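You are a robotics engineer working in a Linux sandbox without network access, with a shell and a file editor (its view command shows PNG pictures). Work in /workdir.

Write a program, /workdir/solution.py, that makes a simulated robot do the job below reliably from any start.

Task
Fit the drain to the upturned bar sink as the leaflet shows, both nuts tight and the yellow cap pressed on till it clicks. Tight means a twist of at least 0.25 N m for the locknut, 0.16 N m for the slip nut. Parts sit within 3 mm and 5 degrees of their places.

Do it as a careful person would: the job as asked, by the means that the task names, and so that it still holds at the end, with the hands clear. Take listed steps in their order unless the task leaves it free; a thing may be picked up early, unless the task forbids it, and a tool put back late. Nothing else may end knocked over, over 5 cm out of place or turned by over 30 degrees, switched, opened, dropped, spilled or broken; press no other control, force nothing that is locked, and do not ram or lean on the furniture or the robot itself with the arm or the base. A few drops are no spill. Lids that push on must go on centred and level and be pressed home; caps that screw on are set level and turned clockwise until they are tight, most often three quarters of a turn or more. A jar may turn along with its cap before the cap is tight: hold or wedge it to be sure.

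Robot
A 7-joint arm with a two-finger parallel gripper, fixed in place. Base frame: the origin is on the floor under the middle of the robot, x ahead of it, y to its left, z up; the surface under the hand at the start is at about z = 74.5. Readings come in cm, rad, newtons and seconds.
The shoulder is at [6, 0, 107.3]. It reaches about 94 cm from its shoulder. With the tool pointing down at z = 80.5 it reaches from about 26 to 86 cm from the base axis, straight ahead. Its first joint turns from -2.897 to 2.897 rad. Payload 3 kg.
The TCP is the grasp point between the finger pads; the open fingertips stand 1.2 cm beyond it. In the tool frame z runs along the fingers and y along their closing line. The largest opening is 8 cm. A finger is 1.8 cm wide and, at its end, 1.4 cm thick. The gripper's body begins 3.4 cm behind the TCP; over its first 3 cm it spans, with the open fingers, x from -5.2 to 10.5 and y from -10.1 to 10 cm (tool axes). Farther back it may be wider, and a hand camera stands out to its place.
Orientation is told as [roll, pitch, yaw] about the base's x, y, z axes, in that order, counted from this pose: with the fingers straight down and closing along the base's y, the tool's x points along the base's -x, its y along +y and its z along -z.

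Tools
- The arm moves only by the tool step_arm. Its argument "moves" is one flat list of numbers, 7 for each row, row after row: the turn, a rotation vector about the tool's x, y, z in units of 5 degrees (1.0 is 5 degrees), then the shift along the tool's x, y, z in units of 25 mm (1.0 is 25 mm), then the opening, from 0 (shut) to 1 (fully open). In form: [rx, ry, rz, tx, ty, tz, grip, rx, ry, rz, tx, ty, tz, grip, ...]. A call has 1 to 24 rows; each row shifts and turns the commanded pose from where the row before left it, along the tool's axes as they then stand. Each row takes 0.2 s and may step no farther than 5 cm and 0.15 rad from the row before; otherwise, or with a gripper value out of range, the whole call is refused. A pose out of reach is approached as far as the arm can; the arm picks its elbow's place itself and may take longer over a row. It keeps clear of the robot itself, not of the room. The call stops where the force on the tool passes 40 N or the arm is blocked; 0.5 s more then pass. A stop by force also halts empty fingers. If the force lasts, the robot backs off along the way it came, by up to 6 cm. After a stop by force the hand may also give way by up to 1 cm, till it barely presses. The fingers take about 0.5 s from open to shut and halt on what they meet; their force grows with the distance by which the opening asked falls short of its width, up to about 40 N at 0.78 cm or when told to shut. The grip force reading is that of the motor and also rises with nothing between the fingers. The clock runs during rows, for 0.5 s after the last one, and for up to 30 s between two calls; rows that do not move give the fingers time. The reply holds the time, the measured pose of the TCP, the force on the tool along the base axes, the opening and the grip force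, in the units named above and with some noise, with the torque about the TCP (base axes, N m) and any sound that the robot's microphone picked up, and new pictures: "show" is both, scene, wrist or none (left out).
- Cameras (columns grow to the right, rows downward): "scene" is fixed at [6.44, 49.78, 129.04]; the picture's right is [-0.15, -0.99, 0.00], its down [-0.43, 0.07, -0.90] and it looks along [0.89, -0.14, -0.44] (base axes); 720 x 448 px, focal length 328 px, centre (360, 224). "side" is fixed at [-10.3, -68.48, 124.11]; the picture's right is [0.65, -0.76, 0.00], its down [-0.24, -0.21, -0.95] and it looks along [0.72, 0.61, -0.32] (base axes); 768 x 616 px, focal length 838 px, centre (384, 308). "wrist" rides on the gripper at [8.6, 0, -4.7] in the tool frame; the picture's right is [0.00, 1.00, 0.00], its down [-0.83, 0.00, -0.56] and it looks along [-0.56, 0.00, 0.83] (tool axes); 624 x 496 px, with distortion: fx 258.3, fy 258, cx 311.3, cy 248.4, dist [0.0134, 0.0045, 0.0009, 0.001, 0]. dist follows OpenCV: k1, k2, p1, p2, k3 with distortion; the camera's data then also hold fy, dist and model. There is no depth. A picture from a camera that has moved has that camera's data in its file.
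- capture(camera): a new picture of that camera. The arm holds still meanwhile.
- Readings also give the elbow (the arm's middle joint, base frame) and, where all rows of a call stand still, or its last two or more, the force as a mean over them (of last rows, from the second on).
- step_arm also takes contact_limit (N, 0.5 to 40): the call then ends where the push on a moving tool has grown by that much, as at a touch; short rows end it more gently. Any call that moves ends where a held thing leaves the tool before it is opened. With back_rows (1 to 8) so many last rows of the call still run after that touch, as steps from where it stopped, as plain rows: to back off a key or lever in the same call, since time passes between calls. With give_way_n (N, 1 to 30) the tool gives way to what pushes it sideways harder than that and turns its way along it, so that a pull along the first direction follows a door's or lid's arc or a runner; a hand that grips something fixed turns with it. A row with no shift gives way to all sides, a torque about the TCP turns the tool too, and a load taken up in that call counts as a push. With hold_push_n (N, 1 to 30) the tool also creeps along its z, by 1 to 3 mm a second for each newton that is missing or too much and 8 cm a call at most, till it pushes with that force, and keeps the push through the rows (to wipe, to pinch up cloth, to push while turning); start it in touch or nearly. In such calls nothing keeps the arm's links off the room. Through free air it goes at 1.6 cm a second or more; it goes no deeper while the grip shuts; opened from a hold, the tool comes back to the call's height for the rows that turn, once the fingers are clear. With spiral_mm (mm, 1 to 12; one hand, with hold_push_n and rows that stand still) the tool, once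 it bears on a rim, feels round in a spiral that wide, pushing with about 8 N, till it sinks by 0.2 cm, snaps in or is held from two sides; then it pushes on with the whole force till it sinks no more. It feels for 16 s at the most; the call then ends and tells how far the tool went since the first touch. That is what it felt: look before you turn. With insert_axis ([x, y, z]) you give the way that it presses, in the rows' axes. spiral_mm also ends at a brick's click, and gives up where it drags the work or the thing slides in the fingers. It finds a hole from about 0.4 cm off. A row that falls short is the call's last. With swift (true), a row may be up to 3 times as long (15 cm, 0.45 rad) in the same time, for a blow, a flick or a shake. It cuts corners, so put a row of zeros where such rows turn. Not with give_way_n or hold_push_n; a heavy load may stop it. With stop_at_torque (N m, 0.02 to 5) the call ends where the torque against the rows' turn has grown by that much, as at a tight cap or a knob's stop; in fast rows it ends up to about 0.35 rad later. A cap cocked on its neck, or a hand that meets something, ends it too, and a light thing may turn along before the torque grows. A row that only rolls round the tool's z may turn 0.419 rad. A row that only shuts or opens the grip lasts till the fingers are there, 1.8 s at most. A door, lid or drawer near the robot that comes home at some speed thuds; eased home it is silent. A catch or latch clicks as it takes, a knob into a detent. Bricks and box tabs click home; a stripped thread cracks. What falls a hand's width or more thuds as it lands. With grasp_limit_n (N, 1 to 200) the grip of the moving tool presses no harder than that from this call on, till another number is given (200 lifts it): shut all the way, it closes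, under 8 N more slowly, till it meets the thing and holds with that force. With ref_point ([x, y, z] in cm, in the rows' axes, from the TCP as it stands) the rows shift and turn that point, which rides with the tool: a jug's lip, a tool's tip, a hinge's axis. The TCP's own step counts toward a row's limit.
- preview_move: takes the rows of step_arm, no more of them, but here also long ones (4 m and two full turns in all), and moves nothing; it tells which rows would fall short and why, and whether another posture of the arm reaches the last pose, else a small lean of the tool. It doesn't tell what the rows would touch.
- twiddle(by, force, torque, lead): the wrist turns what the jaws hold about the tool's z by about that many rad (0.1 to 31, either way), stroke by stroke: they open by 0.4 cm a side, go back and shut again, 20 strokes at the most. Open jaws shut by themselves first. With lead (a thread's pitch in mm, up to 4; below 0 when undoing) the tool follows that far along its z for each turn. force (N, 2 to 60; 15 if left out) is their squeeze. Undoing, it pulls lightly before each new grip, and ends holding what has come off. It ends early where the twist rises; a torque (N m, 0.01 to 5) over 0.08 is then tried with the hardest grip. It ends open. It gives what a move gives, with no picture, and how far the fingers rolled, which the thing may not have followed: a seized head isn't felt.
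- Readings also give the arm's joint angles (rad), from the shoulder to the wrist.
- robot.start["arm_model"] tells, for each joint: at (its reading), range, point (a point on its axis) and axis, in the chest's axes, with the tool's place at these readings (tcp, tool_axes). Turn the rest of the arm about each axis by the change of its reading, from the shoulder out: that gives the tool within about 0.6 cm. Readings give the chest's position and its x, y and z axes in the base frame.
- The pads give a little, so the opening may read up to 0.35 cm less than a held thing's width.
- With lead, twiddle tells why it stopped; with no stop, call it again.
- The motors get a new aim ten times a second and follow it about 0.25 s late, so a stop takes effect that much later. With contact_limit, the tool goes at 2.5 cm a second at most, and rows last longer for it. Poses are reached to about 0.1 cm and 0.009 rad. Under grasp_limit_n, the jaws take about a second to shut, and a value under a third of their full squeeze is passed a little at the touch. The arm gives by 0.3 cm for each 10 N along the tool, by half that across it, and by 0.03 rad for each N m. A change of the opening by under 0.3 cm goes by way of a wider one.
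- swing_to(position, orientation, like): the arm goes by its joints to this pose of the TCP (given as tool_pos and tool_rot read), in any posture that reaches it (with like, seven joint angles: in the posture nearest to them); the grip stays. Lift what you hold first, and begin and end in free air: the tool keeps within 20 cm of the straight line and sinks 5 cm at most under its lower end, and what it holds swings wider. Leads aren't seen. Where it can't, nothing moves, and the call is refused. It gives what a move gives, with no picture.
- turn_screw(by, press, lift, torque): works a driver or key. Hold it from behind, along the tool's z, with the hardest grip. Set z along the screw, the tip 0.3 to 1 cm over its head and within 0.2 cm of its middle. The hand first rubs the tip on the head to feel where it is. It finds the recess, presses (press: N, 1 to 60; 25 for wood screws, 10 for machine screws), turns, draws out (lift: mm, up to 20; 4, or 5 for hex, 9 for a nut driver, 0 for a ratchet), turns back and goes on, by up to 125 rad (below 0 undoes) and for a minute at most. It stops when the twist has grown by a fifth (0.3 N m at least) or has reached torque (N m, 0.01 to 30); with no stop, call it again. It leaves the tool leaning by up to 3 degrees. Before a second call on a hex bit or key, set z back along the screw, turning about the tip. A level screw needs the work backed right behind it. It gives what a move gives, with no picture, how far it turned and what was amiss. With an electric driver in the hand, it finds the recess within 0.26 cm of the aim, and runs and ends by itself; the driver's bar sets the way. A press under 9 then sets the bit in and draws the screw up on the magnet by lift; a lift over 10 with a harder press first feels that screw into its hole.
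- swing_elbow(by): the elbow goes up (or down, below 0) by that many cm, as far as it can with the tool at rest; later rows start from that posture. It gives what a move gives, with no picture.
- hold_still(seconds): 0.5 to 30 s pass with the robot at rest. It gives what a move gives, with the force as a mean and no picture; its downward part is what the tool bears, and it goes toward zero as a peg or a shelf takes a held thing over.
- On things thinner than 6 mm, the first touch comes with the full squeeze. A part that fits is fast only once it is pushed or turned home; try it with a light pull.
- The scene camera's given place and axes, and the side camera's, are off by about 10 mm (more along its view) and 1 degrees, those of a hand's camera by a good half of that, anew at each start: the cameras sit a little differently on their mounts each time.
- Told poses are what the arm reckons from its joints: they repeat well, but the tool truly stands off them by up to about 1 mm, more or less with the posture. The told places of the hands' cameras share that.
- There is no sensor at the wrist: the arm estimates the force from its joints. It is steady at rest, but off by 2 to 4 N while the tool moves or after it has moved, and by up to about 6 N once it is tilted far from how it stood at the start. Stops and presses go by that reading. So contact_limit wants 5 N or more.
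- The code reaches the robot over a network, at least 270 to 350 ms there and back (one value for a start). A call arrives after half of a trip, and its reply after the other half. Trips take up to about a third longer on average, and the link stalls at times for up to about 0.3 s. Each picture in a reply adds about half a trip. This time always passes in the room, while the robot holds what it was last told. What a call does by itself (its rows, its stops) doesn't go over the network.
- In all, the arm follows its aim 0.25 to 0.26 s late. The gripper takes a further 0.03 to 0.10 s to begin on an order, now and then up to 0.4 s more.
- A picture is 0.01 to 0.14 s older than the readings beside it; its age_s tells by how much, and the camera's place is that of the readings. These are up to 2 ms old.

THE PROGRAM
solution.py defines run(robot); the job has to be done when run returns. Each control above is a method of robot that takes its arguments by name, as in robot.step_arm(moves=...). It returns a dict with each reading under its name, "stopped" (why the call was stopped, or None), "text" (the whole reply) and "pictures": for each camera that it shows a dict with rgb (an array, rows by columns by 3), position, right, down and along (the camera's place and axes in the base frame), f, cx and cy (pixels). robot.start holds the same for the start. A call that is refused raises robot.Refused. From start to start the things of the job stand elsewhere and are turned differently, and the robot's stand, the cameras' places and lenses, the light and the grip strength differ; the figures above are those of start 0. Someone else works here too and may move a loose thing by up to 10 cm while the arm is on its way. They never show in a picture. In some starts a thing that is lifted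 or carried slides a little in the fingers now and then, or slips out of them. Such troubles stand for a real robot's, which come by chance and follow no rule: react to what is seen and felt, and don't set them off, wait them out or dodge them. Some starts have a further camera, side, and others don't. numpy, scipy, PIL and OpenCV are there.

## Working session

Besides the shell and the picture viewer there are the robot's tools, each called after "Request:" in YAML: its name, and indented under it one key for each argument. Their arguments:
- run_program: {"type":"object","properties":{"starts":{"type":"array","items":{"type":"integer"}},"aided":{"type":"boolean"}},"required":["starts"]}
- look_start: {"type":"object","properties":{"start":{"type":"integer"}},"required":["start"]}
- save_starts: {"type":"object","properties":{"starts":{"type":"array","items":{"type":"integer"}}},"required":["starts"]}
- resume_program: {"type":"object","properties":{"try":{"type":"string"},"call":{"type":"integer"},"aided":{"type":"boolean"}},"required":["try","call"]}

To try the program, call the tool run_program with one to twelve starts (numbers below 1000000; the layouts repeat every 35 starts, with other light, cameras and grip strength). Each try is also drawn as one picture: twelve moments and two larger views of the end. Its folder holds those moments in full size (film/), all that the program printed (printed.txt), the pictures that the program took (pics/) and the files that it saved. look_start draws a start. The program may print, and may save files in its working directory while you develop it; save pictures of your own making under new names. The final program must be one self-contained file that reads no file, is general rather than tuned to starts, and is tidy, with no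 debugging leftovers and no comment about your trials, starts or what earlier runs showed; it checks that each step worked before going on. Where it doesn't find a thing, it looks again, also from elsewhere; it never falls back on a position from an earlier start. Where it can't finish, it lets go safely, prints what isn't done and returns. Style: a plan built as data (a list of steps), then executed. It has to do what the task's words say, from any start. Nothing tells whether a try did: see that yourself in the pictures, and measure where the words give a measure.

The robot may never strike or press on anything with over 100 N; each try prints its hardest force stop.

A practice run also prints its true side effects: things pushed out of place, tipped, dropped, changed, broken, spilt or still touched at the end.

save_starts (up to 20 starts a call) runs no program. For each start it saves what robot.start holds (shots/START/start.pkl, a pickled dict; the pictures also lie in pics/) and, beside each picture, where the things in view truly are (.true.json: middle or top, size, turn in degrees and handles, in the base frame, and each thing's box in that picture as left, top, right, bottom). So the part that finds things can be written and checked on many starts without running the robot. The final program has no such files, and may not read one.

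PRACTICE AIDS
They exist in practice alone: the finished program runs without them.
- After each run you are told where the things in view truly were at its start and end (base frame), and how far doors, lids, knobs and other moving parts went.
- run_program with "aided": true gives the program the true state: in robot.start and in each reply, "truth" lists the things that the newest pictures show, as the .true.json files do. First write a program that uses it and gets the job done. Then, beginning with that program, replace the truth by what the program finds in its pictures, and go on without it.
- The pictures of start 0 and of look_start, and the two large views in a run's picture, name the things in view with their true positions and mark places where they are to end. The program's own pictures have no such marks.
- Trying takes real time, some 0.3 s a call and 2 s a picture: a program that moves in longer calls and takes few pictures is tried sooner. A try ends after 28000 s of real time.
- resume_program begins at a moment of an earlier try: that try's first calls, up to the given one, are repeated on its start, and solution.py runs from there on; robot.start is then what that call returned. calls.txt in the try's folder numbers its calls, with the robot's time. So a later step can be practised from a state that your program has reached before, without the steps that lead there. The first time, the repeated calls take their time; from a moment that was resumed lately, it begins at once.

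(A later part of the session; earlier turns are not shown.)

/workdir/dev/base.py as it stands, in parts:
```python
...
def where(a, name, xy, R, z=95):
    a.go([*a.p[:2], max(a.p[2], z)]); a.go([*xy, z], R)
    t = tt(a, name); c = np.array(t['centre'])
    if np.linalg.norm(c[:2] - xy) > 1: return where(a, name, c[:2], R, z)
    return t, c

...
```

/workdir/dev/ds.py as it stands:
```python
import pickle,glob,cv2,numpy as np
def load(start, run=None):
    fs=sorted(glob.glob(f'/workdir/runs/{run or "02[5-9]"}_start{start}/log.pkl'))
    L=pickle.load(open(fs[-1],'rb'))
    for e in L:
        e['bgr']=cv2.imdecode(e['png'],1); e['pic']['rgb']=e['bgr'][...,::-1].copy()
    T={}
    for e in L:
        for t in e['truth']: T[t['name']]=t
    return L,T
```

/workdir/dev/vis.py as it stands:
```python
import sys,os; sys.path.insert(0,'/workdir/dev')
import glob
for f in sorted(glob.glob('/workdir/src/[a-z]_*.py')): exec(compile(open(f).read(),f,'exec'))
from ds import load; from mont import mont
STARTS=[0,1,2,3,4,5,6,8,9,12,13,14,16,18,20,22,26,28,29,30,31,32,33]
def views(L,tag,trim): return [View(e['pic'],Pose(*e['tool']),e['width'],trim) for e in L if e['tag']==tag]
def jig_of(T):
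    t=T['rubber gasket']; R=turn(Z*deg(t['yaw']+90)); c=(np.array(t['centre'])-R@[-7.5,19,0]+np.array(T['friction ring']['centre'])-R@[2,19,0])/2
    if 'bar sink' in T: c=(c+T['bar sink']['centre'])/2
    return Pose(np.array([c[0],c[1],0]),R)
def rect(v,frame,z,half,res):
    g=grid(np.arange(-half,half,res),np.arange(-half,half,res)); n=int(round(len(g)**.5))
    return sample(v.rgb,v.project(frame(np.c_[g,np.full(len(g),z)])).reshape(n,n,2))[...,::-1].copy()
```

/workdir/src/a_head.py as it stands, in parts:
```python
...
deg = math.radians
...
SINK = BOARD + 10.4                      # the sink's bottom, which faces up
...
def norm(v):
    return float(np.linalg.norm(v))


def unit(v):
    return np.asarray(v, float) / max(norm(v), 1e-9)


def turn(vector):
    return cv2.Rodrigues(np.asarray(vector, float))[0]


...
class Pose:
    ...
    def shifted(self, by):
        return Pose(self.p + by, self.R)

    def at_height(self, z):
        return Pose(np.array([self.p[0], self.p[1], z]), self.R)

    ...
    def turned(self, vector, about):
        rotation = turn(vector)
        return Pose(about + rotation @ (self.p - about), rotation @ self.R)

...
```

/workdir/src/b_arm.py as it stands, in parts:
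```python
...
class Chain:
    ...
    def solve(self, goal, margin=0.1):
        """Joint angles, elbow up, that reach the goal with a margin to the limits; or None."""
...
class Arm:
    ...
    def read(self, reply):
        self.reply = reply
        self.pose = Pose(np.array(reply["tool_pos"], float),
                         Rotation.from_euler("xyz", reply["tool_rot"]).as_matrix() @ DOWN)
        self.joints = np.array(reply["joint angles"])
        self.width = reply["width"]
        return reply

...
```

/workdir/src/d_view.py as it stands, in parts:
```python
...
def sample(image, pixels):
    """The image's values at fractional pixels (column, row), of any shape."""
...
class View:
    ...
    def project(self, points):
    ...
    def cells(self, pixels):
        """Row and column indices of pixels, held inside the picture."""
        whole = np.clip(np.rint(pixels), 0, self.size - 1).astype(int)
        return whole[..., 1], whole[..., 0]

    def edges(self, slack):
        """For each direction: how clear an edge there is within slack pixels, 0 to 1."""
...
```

View /tmp/m.png

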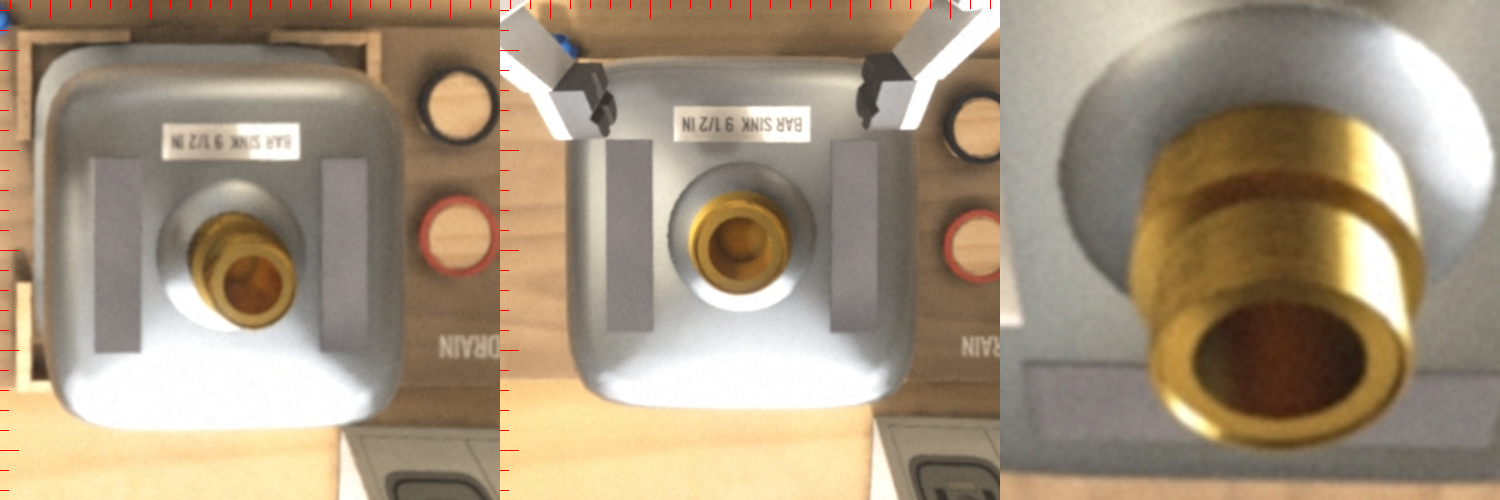

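```bash
cd /workdir; cat > src/e_shape.py <<'E'

# ---------------------------------------------------------------- shapes and how they look

def circle(radius, z, spacing):
    a = np.linspace(0, math.tau, max(12, round(math.tau * radius / spacing)), endpoint=False)
    return (np.c_[radius * np.cos(a), radius * np.sin(a), np.full(len(a), z)],
            np.c_[-np.sin(a), np.cos(a), np.zeros(len(a))])


def segment(a, b, spacing):
    a, b = np.array(a, float), np.array(b, float)
    n = max(1, round(norm(b - a) / spacing))
    return a + (b - a) * ((np.arange(n) + 0.5) / n)[:, None], np.tile(unit(b - a), (n, 1))


def polygon(corners):
    return tuple(zip(corners, corners[1:] + corners[:1]))


def rectangle(u0, u1, v0, v1, z):
    return polygon([(u0, v0, z), (u1, v0, z), (u1, v1, z), (u0, v1, z)])


def hexagon(flats, z):
    r = flats / math.sqrt(3)
    return polygon([(r * math.cos(deg(a)), r * math.sin(deg(a)), z) for a in range(0, 360, 60)])


@dataclass(frozen=True, eq=False)
class Shape:
    """A thing round its z axis, by the edges that it shows in a picture."""
    rims: tuple = ()                     # circles: radius, height
    walls: tuple = ()                    # cylinders, seen by their flanks: radius, from, to
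    lines: tuple = ()                    # straight edges: from, to
    solids: tuple = ()                   # tubes that hide what is behind: inner, outer, from, to

    def __add__(self, other):
        return Shape(self.rims + other.rims, self.walls + other.walls,
                     self.lines + other.lines, self.solids + other.solids)

    def outline(self, eyes, spacing):
        """For each of n eyes: m points on the edges, their directions, and which are seen."""
        fixed = [circle(*rim, spacing) for rim in self.rims] + [segment(*line, spacing) for line in self.lines]
        points, along = ([np.tile(np.vstack(part), (len(eyes), 1, 1))] for part in zip(*fixed))
        bearing, distance = np.arctan2(eyes[:, 1], eyes[:, 0]), np.hypot(eyes[:, 0], eyes[:, 1])
        shown = [np.ones(points[0].shape[:2], bool)]
        for radius, low, high in self.walls:
            flank = segment(Z * low, Z * high, 1.3 * spacing)[0]
            for side in (-1, 1):
                a = bearing + side * np.arccos(radius / np.maximum(distance, radius))
                points.append(radius * np.c_[np.cos(a), np.sin(a), 0 * a][:, None] + flank)
                along.append(np.tile(Z, points[-1].shape[:2] + (1,)))
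                shown.append(np.repeat(distance[:, None] > radius + 0.15 * np.abs(eyes[:, 2:]), len(flank), 1))
        points = np.concatenate(points, 1)
        return points, np.concatenate(along, 1), np.concatenate(shown, 1) & ~self.hides(points, eyes)

    def hides(self, points, eyes):
        rays = eyes[:, None] - points
        rise = np.where(np.abs(rays[..., 2]) < 1e-6, 1e-6, rays[..., 2])
        a = (rays[..., :2] ** 2).sum(-1) + 1e-9
        b = (rays[..., :2] * points[..., :2]).sum(-1)
        c = (points[..., :2] ** 2).sum(-1)
        hidden = np.zeros(points.shape[:2], bool)
        for inner, outer, low, high in self.solids:
            t0, t1 = (low + 0.03 - points[..., 2]) / rise, (high - 0.03 - points[..., 2]) / rise
            t0, t1 = np.maximum(np.minimum(t0, t1), 0), np.minimum(np.maximum(t0, t1), 1)
            near, start, end = (a * t * t + 2 * b * t + c for t in (np.clip(-b / a, t0, t1), t0, t1))
            hidden |= (t1 > t0) & (near < (outer - 0.04) ** 2) & (np.maximum(start, end) > (inner + 0.04) ** 2)
        return hidden


def drawn(view, shape, places, turns, spacing):
    """The shape's edges in a view, for n poses: points, pixels, their normals, which are seen."""
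    eyes = np.einsum("ni,nij->nj", view.eye.p - places, turns)
    points, along, seen = shape.outline(eyes, spacing)
    world = points @ turns.transpose(0, 2, 1) + places[:, None]
    pixels = view.project(world)
    along = view.project(world + 0.02 * along @ turns.transpose(0, 2, 1)) - pixels
    normals = along[..., ::-1] * [-1, 1] / (np.linalg.norm(along, axis=-1, keepdims=True) + 1e-9)
    return points, pixels, normals, seen & view.free[view.cells(pixels)]


def support(views, shape, places, turns, slack, spacing):
    """How well the pictures bear out the shape's edges, for each of n poses; about 0 to 0.8."""
    total, count = np.zeros(len(places)), np.zeros(len(places))
    for view in views:
        _, pixels, normals, seen = drawn(view, shape, places, turns, spacing)
        bins = np.rint(np.arctan2(normals[..., 1], normals[..., 0]) * BINS / math.pi).astype(int) % BINS
        total += (view.edges(slack)[(bins, *view.cells(pixels))] * seen).sum(1, dtype=np.float32)
        count += seen.sum(1)
    return total / (count + 3 / spacing)


def nearest_edges(view, pixels, normals, reach):
    """How far along each normal the picture's edge lies, and how clear it is."""
    steps = np.arange(-reach - 1, reach + 1.01, 0.5)
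    line = pixels[:, None] + steps[:, None] * normals[:, None]
    beside = (normals[:, ::-1] * [-1, 1])[:, None]
    profile = sum(sample(view.tones, line + k * beside) for k in (-1, 0, 1)) / 3
    slope = np.linalg.norm(profile[:, 2:] - profile[:, :-2], axis=-1)
    before, here, after = slope[:, :-2], slope[:, 1:-1], slope[:, 2:]
    clear = here ** 2 / (here ** 2 + 0.12 ** 2) * ((here >= before) & (here > after))
    best = np.argmax(clear * here ** 0.3 * np.exp(-(steps[2:-2] / reach) ** 2), 1)
    before, here, after, clear = (v[np.arange(len(best)), best] for v in (before, here, after, clear))
    return steps[2:-2][best] + 0.25 * (before - after) / np.minimum(before - 2 * here + after, -1e-6), clear


def refine(views, scene, spread, reaches=(5, 3, 3, 2, 2, 2)):
    """Least squares on the edges.  scene(x) gives the shapes with their poses for the
    unknowns x, which are about 0 with the given spread.  Returns x and the share of
    the edges that were found in their places."""
    spread = np.array(spread, float)
    x = np.zeros(len(spread))
    for reach in reaches:
        marks, offsets, clears = [], [], []
        for k, (shape, pose) in enumerate(scene(x)):
            for view in views:
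                *all_of, seen = drawn(view, shape, pose.p[None], pose.R[None], 0.2)
                points, pixels, normals = (v[seen] for v in all_of)
                if len(points):
                    offset, clear = nearest_edges(view, pixels, normals, reach)
                    marks.append((k, view, points, pixels, normals))
                    offsets.append(offset)
                    clears.append(clear)
        if not marks:
            return x, 0.0
        offset, clear = np.concatenate(offsets), np.concatenate(clears)
        columns = []
        for small in np.eye(len(x)) * 1e-3:
            moved = scene(x + small)
            columns.append(np.concatenate([((view.project(moved[k][1](points)) - pixels) * normals).sum(1) / 1e-3
                                           for k, view, points, pixels, normals in marks]))
        jacobian, step = np.array(columns).T, np.zeros(len(x))
        for scale in (reach / 2, reach / 3, reach / 4, reach / 4):
            weighted = jacobian.T * (0.3 * clear / (1 + ((offset - jacobian @ step) / scale) ** 2))
            step = np.linalg.solve(weighted @ jacobian + np.diag(spread ** -2), weighted @ offset - x / spread ** 2)
        x = x + step
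    scene(x)
    return x, float(np.mean(clear * (np.abs(offset - jacobian @ step) < 1.0)))


# The sink, from the middle of its bottom: two pads, the label and the foot of the boss.
MARKINGS = Shape(rims=((3.7, 0.0),),
                 lines=(rectangle(-4.8, 4.8, 4.5, 6.8, 0.05) + rectangle(-4.8, 4.8, -6.8, -4.5, 0.05)
                        + rectangle(-6.4, -4.7, -3.4, 3.4, 0.0)))
BARE_DRAIN = Shape(rims=((1.3, 3.98), (1.93, 3.95), (1.95, 2.2), (2.35, 2.2), (2.35, 0.4)),
                   walls=((1.95, 2.2, 3.9), (2.35, 0.4, 2.2)),
                   solids=((1.3, 1.95, 2.2, 3.98), (1.3, 2.35, 0.0, 2.2)))
E
cat >> dev/vis.py <<'E'
def overlay(v,items,half=None,scale=4,centre=None):
    if half is None: x0=y0=0; im=v.rgb[...,::-1]
    else:
        c=v.project(items[0][1].p if centre is None else centre).astype(int); x0,y0=c-half
        im=cv2.getRectSubPix(np.ascontiguousarray(v.rgb[...,::-1]),(2*half+1,2*half+1),(float(c[0]),float(c[1])))
    im=cv2.resize(im,None,fx=scale,fy=scale,interpolation=cv2.INTER_CUBIC)
    for shape,pose in items:
        _,px,_,seen=drawn(v,shape,pose.p[None],pose.R[None],0.3)
        for p in px[seen]: cv2.circle(im,tuple(((p-[x0,y0]+.5)*scale-.5).round().astype(int).tolist()),1,(0,255,0),-1)
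    return im
def moved(pose,x,h=0):
    return pose.turned(x[3:6],pose(Z*h)).shifted(x[:3])
def calib0(L,T,shape):
    trim=np.zeros(6); V=views(L,'calib',trim); S=jig_of(T).at_height(SINK)
    def scene(x):
        trim[:]=x[4:]; return [(shape,Pose(S.p+x[:3],turn(Z*x[3])@S.R))]
    x,q=refine(V,scene,[.5,.5,.5,.05,.5,.5,.5,.01,.01,.01],(16,12,9,7,5,4,3,3,2,2,2))
    return V,trim,scene(x)[0][1],x,q
def edge_stats(V,shape,pose,acc):
    "per-edge least squares sums for (dr,dz)"
    for name,sub in [(('rim',i),Shape(rims=(r,),solids=shape.solids)) for i,r in enumerate(shape.rims)]+[(('wall',i),Shape(rims=((1e-3,99),),walls=(r,),solids=shape.solids)) for i,r in enumerate(shape.walls)]+[(('line',i),Shape(lines=(r,),solids=shape.solids)) for i,r in enumerate(shape.lines)]:
        for v in V:
            P,px,n,seen=drawn(v,sub,pose.p[None],pose.R[None],0.2); seen&=P[...,2]<50; P,px,n=P[seen],px[seen],n[seen]
            if not len(P): continue
            o,c=nearest_edges(v,px,n,3)
            if name[0]=='line': rad=np.tile(np.cross(unit(np.subtract(*sub.lines[0][::-1])),Z),(len(P),1))
            else: rad=P*[1,1,0]/np.hypot(P[:,0],P[:,1])[:,None]
            J=np.c_[((v.project(pose(P+1e-3*rad))-px)*n).sum(1),((v.project(pose(P+1e-3*Z))-px)*n).sum(1)]/1e-3
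            acc.setdefault(name,[]).append(np.c_[J,o,c])
def edge_report(shape,acc):
    for name,rows in acc.items():
        A=np.vstack(rows); J,o,c=A[:,:2],A[:,2],A[:,3]; s=np.zeros(2)
        for i in range(8): W=J.T*(c/(1+((o-J@s)/.5)**2)); s=np.linalg.solve(W@J+np.eye(2)*len(o)*.3,W@o)
        print(name,np.round(getattr(shape,name[0]+'s')[name[1]],2).tolist(),'n',len(o),'dr,dz',s.round(3),'found %.2f'%np.mean(c*(abs(o-J@s)<1)))
E
cat > /tmp/t.py <<'E'
exec(open('/workdir/dev/vis.py').read())
import time
np.set_printoptions(suppress=True,linewidth=200)
shape=MARKINGS+BARE_DRAIN; acc={}
for s in STARTS:
    L,T=load(s); t=time.time(); V,trim,S,x,q=calib0(L,T,shape); print(s,x[:3].round(2),np.degrees(x[3]).round(1),x[4:7].round(2),np.degrees(x[7:]).round(2),round(q,2),round(time.time()-t,1))
    if q>.5: edge_stats(V,shape,S,acc)
edge_report(shape,acc)
E
python3 /tmp/t.py
```

```text
0 [-0.2  -0.03 -0.06] 0.2 [-0.61  0.11  0.86] [ 0.02  0.73 -0.44] 0.44 0.3
1 [ 0.05 -0.07 -0.09] -0.5 [ 0.07 -0.24  0.5 ] [-0.01  0.29  0.26] 0.49 0.3
2 [-0.   -0.05 -0.06] -0.1 [-0.08  0.16  0.11] [-0.09  0.24 -0.28] 0.5 0.3
3 [ 0.01 -0.04 -0.11] -0.1 [-0.71 -0.15  0.5 ] [-0.07 -0.03  0.08] 0.49 0.3
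4 [-0.07 -0.07 -0.13] 0.1 [-0.23 -0.08  0.5 ] [ 0.   -0.12 -0.23] 0.43 0.3
5 [-0.05 -0.02 -0.09] -0.2 [0.1  0.01 0.06] [-0.01 -0.4  -0.37] 0.49 0.3
6 [-0.05 -0.04 -0.03] 0.2 [-0.38 -0.51 -0.07] [ 0.86 -0.05 -0.18] 0.45 0.3
8 [-0.1  -0.06 -0.1 ] -0.0 [-0.25 -0.11 -0.42] [0.12 0.15 0.11] 0.52 0.3
9 [-0.05 -0.01 -0.09] -0.0 [-0.79 -0.33  0.33] [ 0.01  0.37 -0.17] 0.48 0.3
12 [-0.14 -0.05 -0.11] 0.0 [-0.02 -0.32 -0.04] [-0.08  0.06  0.15] 0.44 0.3
13 [-0.08 -0.03 -0.08] 0.2 [ 0.59 -0.54  1.06] [ 0.29 -0.07 -0.08] 0.45 0.3
14 [-0.09  0.06 -0.08] 0.0 [-0.47 -0.3   0.66] [-0.13 -0.23 -0.4 ] 0.39 0.3
16 [-0.14 -0.   -0.14] 0.3 [-0.34  0.2   0.73] [-0.29  0.26 -0.85] 0.47 0.3
18 [ 0.02 -0.1  -0.04] 0.2 [0.64 0.33 0.57] [0.43 0.47 0.62] 0.46 0.3
20 [ 0.1  -0.1  -0.12] -0.1 [-0.41  0.02  0.75] [ 0.24 -0.28 -0.41] 0.47 0.3
22 [ 0.02 -0.01  0.  ] 0.2 [-0.81  0.05  0.97] [0.06 0.05 0.19] 0.47 0.3
26 [-0.05  0.06 -0.07] -0.3 [ 0.03  0.05 -0.14] [-0.3   0.38 -0.1 ] 0.46 0.3
28 [-0.05 -0.02 -0.09] -0.4 [ 0.05 -0.59  0.39] [-0.63 -0.23 -0.13] 0.47 0.3
29 [-0.07  0.04  0.08] 0.1 [-0.01 -0.38  0.43] [-0.06 -0.    0.7 ] 0.49 0.3
30 [-0.1  -0.13 -0.01] 0.0 [-0.15  0.21 -0.33] [0.16 0.03 0.1 ] 0.51 0.3
31 [-0.13  0.01 -0.12] 0.3 [-0.34 -0.07  0.08] [-0.11  0.93  0.07] 0.42 0.3
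32 [-0.09  0.03 -0.08] -0.2 [ 0.1  -0.39  0.46] [-0.39 -0.27 -0.06] 0.42 0.3
33 [ 0.09 -0.06 -0.17] -0.3 [ 0.41  0.11 -0.08] [-0.11  0.03 -0.27] 0.53 0.3
('rim', 0) [3.7, 0.0] n 2983 dr,dz [0.04  0.002] found 0.47
('rim', 1) [1.3, 3.98] n 1312 dr,dz [ 0.011 -0.041] found 0.33
('rim', 2) [1.93, 3.95] n 1952 dr,dz [-0.056 -0.067] found 0.46
('rim', 3) [1.95, 2.2] n 934 dr,dz [-0.057  0.023] found 0.53
('rim', 4) [2.35, 2.2] n 1539 dr,dz [-0.038 -0.068] found 0.56
('rim', 5) [2.35, 0.4] n 1077 dr,dz [-0.043 -0.043] found 0.64
('wall', 0) [1.95, 2.2, 3.9] n 392 dr,dz [-0.062  0.   ] found 0.56
('wall', 1) [2.35, 0.4, 2.2] n 392 dr,dz [-0.055  0.   ] found 0.67
('line', 0) [[-4.8, 4.5, 0.05], [4.8, 4.5, 0.05]] n 1536 dr,dz [-0.012 -0.084] found 0.83
('line', 1) [[4.8, 4.5, 0.05], [4.8, 6.8, 0.05]] n 352 dr,dz [ 0.123 -0.011] found 0.54
('line', 2) [[4.8, 6.8, 0.05], [-4.8, 6.8, 0.05]] n 1536 dr,dz [ 0.081 -0.086] found 0.79
('line', 3) [[-4.8, 6.8, 0.05], [-4.8, 4.5, 0.05]] n 352 dr,dz [ 0.007 -0.034] found 0.67
('line', 4) [[-4.8, -6.8, 0.05], [4.8, -6.8, 0.05]] n 1346 dr,dz [ 0.121 -0.162] found 0.95
('line', 5) [[4.8, -6.8, 0.05], [4.8, -4.5, 0.05]] n 344 dr,dz [ 0.096 -0.026] found 0.57
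('line', 6) [[4.8, -4.5, 0.05], [-4.8, -4.5, 0.05]] n 1427 dr,dz [-0.044 -0.193] found 0.83
('line', 7) [[-4.8, -4.5, 0.05], [-4.8, -6.8, 0.05]] n 346 dr,dz [ 0.01  -0.045] found 0.64
('line', 8) [[-6.4, -3.4, 0.0], [-4.7, -3.4, 0.0]] n 256 dr,dz [ 0.054 -0.141] found 0.77
('line', 9) [[-4.7, -3.4, 0.0], [-4.7, 3.4, 0.0]] n 1008 dr,dz [ 0.023 -0.017] found 0.58
('line', 10) [[-4.7, 3.4, 0.0], [-6.4, 3.4, 0.0]] n 248 dr,dz [ 0.052 -0.079] found 0.85
('line', 11) [[-6.4, 3.4, 0.0], [-6.4, -3.4, 0.0]] n 1088 dr,dz [ 0.04  -0.008] found 0.60
```

```bash
cd /workdir; ls -la . src dev; cat src/a_head.py src/b_arm.py
```

```text
.:
total 56
drwxr-xr-x  8 agent agent  4096 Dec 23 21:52 .
drwxr-xr-x 22 root  root   4096 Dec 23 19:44 ..
drwxr-xr-x  2 agent agent  4096 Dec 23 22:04 dev
drwxr-xr-x  2 agent agent  4096 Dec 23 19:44 pics
drwxr-xr-x 68 agent agent  4096 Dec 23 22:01 runs
drwxr-xr-x 37 agent agent  4096 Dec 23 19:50 shots
-rw-r--r--  1 agent agent 17686 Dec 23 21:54 solution.py
drwxr-xr-x  2 agent agent  4096 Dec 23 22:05 src
drwxr-xr-x  3 agent agent  4096 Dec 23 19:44 start0

dev:
total 88
drwxr-xr-x 2 agent agent 4096 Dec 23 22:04 .
drwxr-xr-x 8 agent agent 4096 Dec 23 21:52 ..
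-rw-r--r-- 1 agent agent 4152 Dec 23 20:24 base.py
-rw-r--r-- 1 agent agent  367 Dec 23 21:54 ds.py
-rw-r--r-- 1 agent agent 1311 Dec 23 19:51 e1.py
-rw-r--r-- 1 agent agent 1174 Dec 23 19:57 e2.py
-rw-r--r-- 1 agent agent 1114 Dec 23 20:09 e3.py
-rw-r--r-- 1 agent agent 3889 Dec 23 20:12 e4.py
-rw-r--r-- 1 agent agent  913 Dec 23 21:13 e5.py
-rw-r--r-- 1 agent agent  669 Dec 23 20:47 e6.py
-rw-r--r-- 1 agent agent 1600 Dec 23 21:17 e7.py
-rw-r--r-- 1 agent agent 4208 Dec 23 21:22 e8.py
-rw-r--r-- 1 agent agent 2485 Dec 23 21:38 e9.py
-rw-r--r-- 1 agent agent  190 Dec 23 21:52 harness.py
-rw-r--r-- 1 agent agent  650 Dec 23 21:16 lay.py
-rw-r--r-- 1 agent agent  907 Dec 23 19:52 mont.py
-rwxr-xr-x 1 agent agent   94 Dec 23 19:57 o
-rw-r--r-- 1 agent agent 4869 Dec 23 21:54 survey.py
-rw-r--r-- 1 agent agent 3181 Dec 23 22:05 vis.py

src:
total 36
drwxr-xr-x 2 agent agent 4096 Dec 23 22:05 .
drwxr-xr-x 8 agent agent 4096 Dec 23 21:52 ..
-rw-r--r-- 1 agent agent 3035 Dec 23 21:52 a_head.py
-rw-r--r-- 1 agent agent 6362 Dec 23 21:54 b_arm.py
-rw-r--r-- 1 agent agent 3230 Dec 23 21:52 c_room.py
-rw-r--r-- 1 agent agent 3699 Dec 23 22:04 d_view.py
-rw-r--r-- 1 agent agent 7956 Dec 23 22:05 e_shape.py
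"""Fit the drain to the upturned bar sink, in the order of the leaflet.

Everything is found with the wrist camera, by fitting the outlines of the known
shapes to its pictures.  Lengths are in cm, angles in rad, forces in N.
"""
import math
from dataclasses import dataclass, field, replace

import cv2
import numpy as np
from scipy.spatial.transform import Rotation

X, Y, Z = np.eye(3)
DOWN = np.diag([-1.0, 1.0, -1.0])        # the tool's axes with the fingers straight down
deg = math.radians

TABLE = 74.5
BOARD = TABLE + 1.2
PEG = BOARD + 0.8                        # the shoulder of a peg, on which a ring lies
SINK = BOARD + 10.4                      # the sink's bottom, which faces up
BOSS = SINK + 0.4                        # the flat round the drain
DRAIN = BOSS + 3.58                      # the drain's mouth
TIP = 1.18                               # from the TCP to the fingertips


class Setback(Exception):
    """Something went otherwise than planned; the step may be tried again."""


class Failure(Exception):
    """The job cannot be finished."""


# ---------------------------------------------------------------- geometry

def norm(v):
    return float(np.linalg.norm(v))


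def unit(v):
    return np.asarray(v, float) / max(norm(v), 1e-9)


def turn(vector):
    return cv2.Rodrigues(np.asarray(vector, float))[0]


def rotvec(matrix):
    return Rotation.from_matrix(matrix).as_rotvec()


def angle(a, b):
    return math.acos(np.clip(unit(a) @ unit(b), -1, 1))


def align(a, b):
    """The shortest rotation that takes direction a to direction b."""
    axis = np.cross(a, b)
    return turn(unit(axis if norm(axis) > 1e-6 else np.cross(a, [0.6, 0.8, 0])) * angle(a, b))


def grid(*axes):
    return np.stack(np.meshgrid(*axes, indexing="ij"), -1).reshape(-1, len(axes))


@dataclass(frozen=True)
class Pose:
    p: np.ndarray
    R: np.ndarray = field(default_factory=lambda: np.eye(3))

    def __matmul__(self, other):
        return Pose(self.p + self.R @ other.p, self.R @ other.R)

    def __call__(self, points):
        return np.asarray(points, float) @ self.R.T + self.p

    @property
    def inverse(self):
        return Pose(-self.R.T @ self.p, self.R.T)

    @property
    def axis(self):
        return self.R[:, 2]

    def shifted(self, by):
        return Pose(self.p + by, self.R)

    def at_height(self, z):
        return Pose(np.array([self.p[0], self.p[1], z]), self.R)

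    def back(self, distance):
        return self.shifted(-distance * self.axis)

    def turned(self, vector, about):
        rotation = turn(vector)
        return Pose(about + rotation @ (self.p - about), rotation @ self.R)

    def towards(self, other, step=4.5, swing=0.14):
        """Evenly spaced poses from this one (left out) to the other."""
        w = rotvec(self.R.T @ other.R)
        n = max(1, math.ceil(norm(other.p - self.p) / step), math.ceil(norm(w) / swing))
        return [Pose(self.p + (other.p - self.p) * k / n, self.R @ turn(w * k / n))
                for k in range(1, n + 1)]


# ---------------------------------------------------------------- the arm

class Chain:
    """The arm's kinematics, to tell beforehand what it can reach and where its links go."""

    def __init__(self, start):
        model = start["arm_model"]
        chest = Pose(np.array(start["chest position"]), np.array(start["chest axes"]).T)
        self.at = np.array(model["at"])
        self.low, self.high = np.array(model["range"]).T
        self.points = chest(model["point"])
        self.axes = np.array([unit(chest.R @ axis) for axis in model["axis"]])
        self.tool = chest @ Pose(np.array(model["tcp"]), np.array(model["tool_axes"]).T)
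        self.shoulder = self.points[0]

    def forward(self, q):
        """The tool's pose, and a point and the direction of each joint's axis."""
        R, t, points, axes = np.eye(3), np.zeros(3), [], []
        for point, axis, change in zip(self.points, self.axes, q - self.at):
            points.append(R @ point + t)
            axes.append(R @ axis)
            R = R @ turn(axis * change)
            t = points[-1] - R @ point
        return Pose(t, R) @ self.tool, np.array(points), np.array(axes)

    def bearing(self, point):
        return math.atan2(point[1] - self.shoulder[1], point[0] - self.shoulder[0])

    def solve(self, goal, margin=0.1):
        """Joint angles, elbow up, that reach the goal with a margin to the limits; or None."""
        if norm(goal.back(21).p - self.shoulder) > 81:
            return None
        bearing = self.bearing(goal.p)
        across = -(align(goal.axis, -Z) @ goal.R)[:, 0]
        middle = (self.low[6] + self.high[6]) / 2
        roll = (bearing - math.atan2(across[1], across[0]) - middle + math.pi) % math.tau - math.pi
        q = np.array([bearing, 0.4, 0, 1.4, 0, 1.3, middle + roll])
        low, high = self.low + margin, self.high - margin
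        low[3] = 0.5
        free = np.array([1, 1, 0.15, 1, 1, 1, 1])
        for _ in range(30):
            q = np.clip(q, low, high)
            pose, points, axes = self.forward(q)
            error = np.r_[goal.p - pose.p, 25 * rotvec(goal.R @ pose.R.T)]
            if norm(error) < 0.1:
                return q
            jacobian = np.vstack([np.cross(axes, pose.p - points).T, 25 * axes.T]) * free
            step = free * (jacobian.T @ np.linalg.solve(jacobian @ jacobian.T + np.eye(6), error))
            q = q + step * min(1, 0.5 / np.abs(step).max())
        return None

    def links(self, q):
        """Points inside the forearm and the wrist, which are about 5.5 cm in radius."""
        pose, points, _ = self.forward(q)
        forearm = np.linspace(points[3], points[5], 8)
        return np.vstack([forearm, [pose.back(d).p for d in (13, 17, 21, 25)]])


def box_points(low, high, spacing=1.4):
    """Points on the faces of a box."""
    points = grid(*(np.linspace(a, b, math.ceil((b - a) / spacing) + 1) for a, b in zip(low, high)))
    return points[(np.isclose(points, low) | np.isclose(points, high)).any(1)]


HAND = np.vstack([box_points((-2.2, -10.1, -5.0), (2.2, 10.1, -3.45)),
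                  box_points((-3.2, -10.1, -10.0), (3.2, 10.1, -5.0), 2.0),
                  box_points((-5.2, -2.0, -9.0), (-3.2, 2.0, -4.6)),
                  box_points((7.3, -1.6, -9.0), (10.6, 1.6, -4.6)),
                  box_points((3.2, -1.2, -11.0), (7.3, 1.2, -7.0))])


def finger_points(width):
    """Points on the two fingers, in the tool's frame: an array of 2 x n x 3."""
    one = np.array([(x, width / 2 + share * thickness, z)
                    for z, thickness in ((TIP, 1.4), (0.3, 1.4), (-0.6, 1.5), (-2.0, 2.1), (-3.4, 2.7))
                    for x in (-0.9, 0, 0.9) for share in (0, 0.5, 1)])
    return np.array([one, one * [1, -1, 1]])


class Arm:
    """Moves the tool through absolute poses, and keeps the newest readings."""

    def __init__(self, robot):
        self.robot = robot
        self.chain = Chain(robot.start)
        self.opening = 8.0
        self.holding = False
        self.read(robot.start)

    def read(self, reply):
        self.reply = reply
        self.pose = Pose(np.array(reply["tool_pos"], float),
                         Rotation.from_euler("xyz", reply["tool_rot"]).as_matrix() @ DOWN)
        self.joints = np.array(reply["joint angles"])
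        self.width = reply["width"]
        return reply

    def follow(self, path, rest=0, **options):
        """Step through the poses.  True if a touch, asked for by contact_limit, ended it."""
        path = list(path) + [path[-1]] * rest
        while path:
            path = self.pose.towards(path[0], 4.9, 0.148) + path[1:]
            moves, before = [], self.pose
            for pose in path[:24]:
                moves += [*rotvec(before.R.T @ pose.R) / deg(5),
                          *before.R.T @ (pose.p - before.p) / 2.5, self.opening / 8]
                before = pose
            path = path[24:]
            why = self.read(self.robot.step_arm(moves=[float(m) for m in moves], **options))["stopped"]
            if why and "as much as was asked" in why:
                return True
            if why and "left the tool" in why:
                self.holding = False
                raise Setback("the part slipped out of the fingers")
            if why:
                raise Setback("the arm was stopped: " + why)
            if norm(self.pose.p - before.p) > 3.0:
                raise Setback("the arm fell short")
        return False

    def go(self, goal, step=4.5, rest=0):
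        self.follow(self.pose.towards(goal, step), rest)

    def settle(self, goal, within=0.04):
        """Go to a pose in free air and trim off what is left of the error."""
        for _ in range(5):
            self.go(goal, step=2.0)
            if norm(self.pose.p - goal.p) < within:
                break

    def feel(self, goal, limit=7.0):
        """Creep to the goal; True if the tool met something on the way."""
        return self.follow(self.pose.towards(goal, step=0.25), contact_limit=limit)

    def nudge(self, by=(0, 0, 0), rest=0, **options):
        """Shift the commanded pose, which in contact is not the measured one."""
        return self.follow([self.pose.shifted(np.asarray(by, float))], rest, **options)

    def grip(self, opening, force=200, rest=2):
        self.opening = opening
        self.nudge(rest=rest, grasp_limit_n=force)
```

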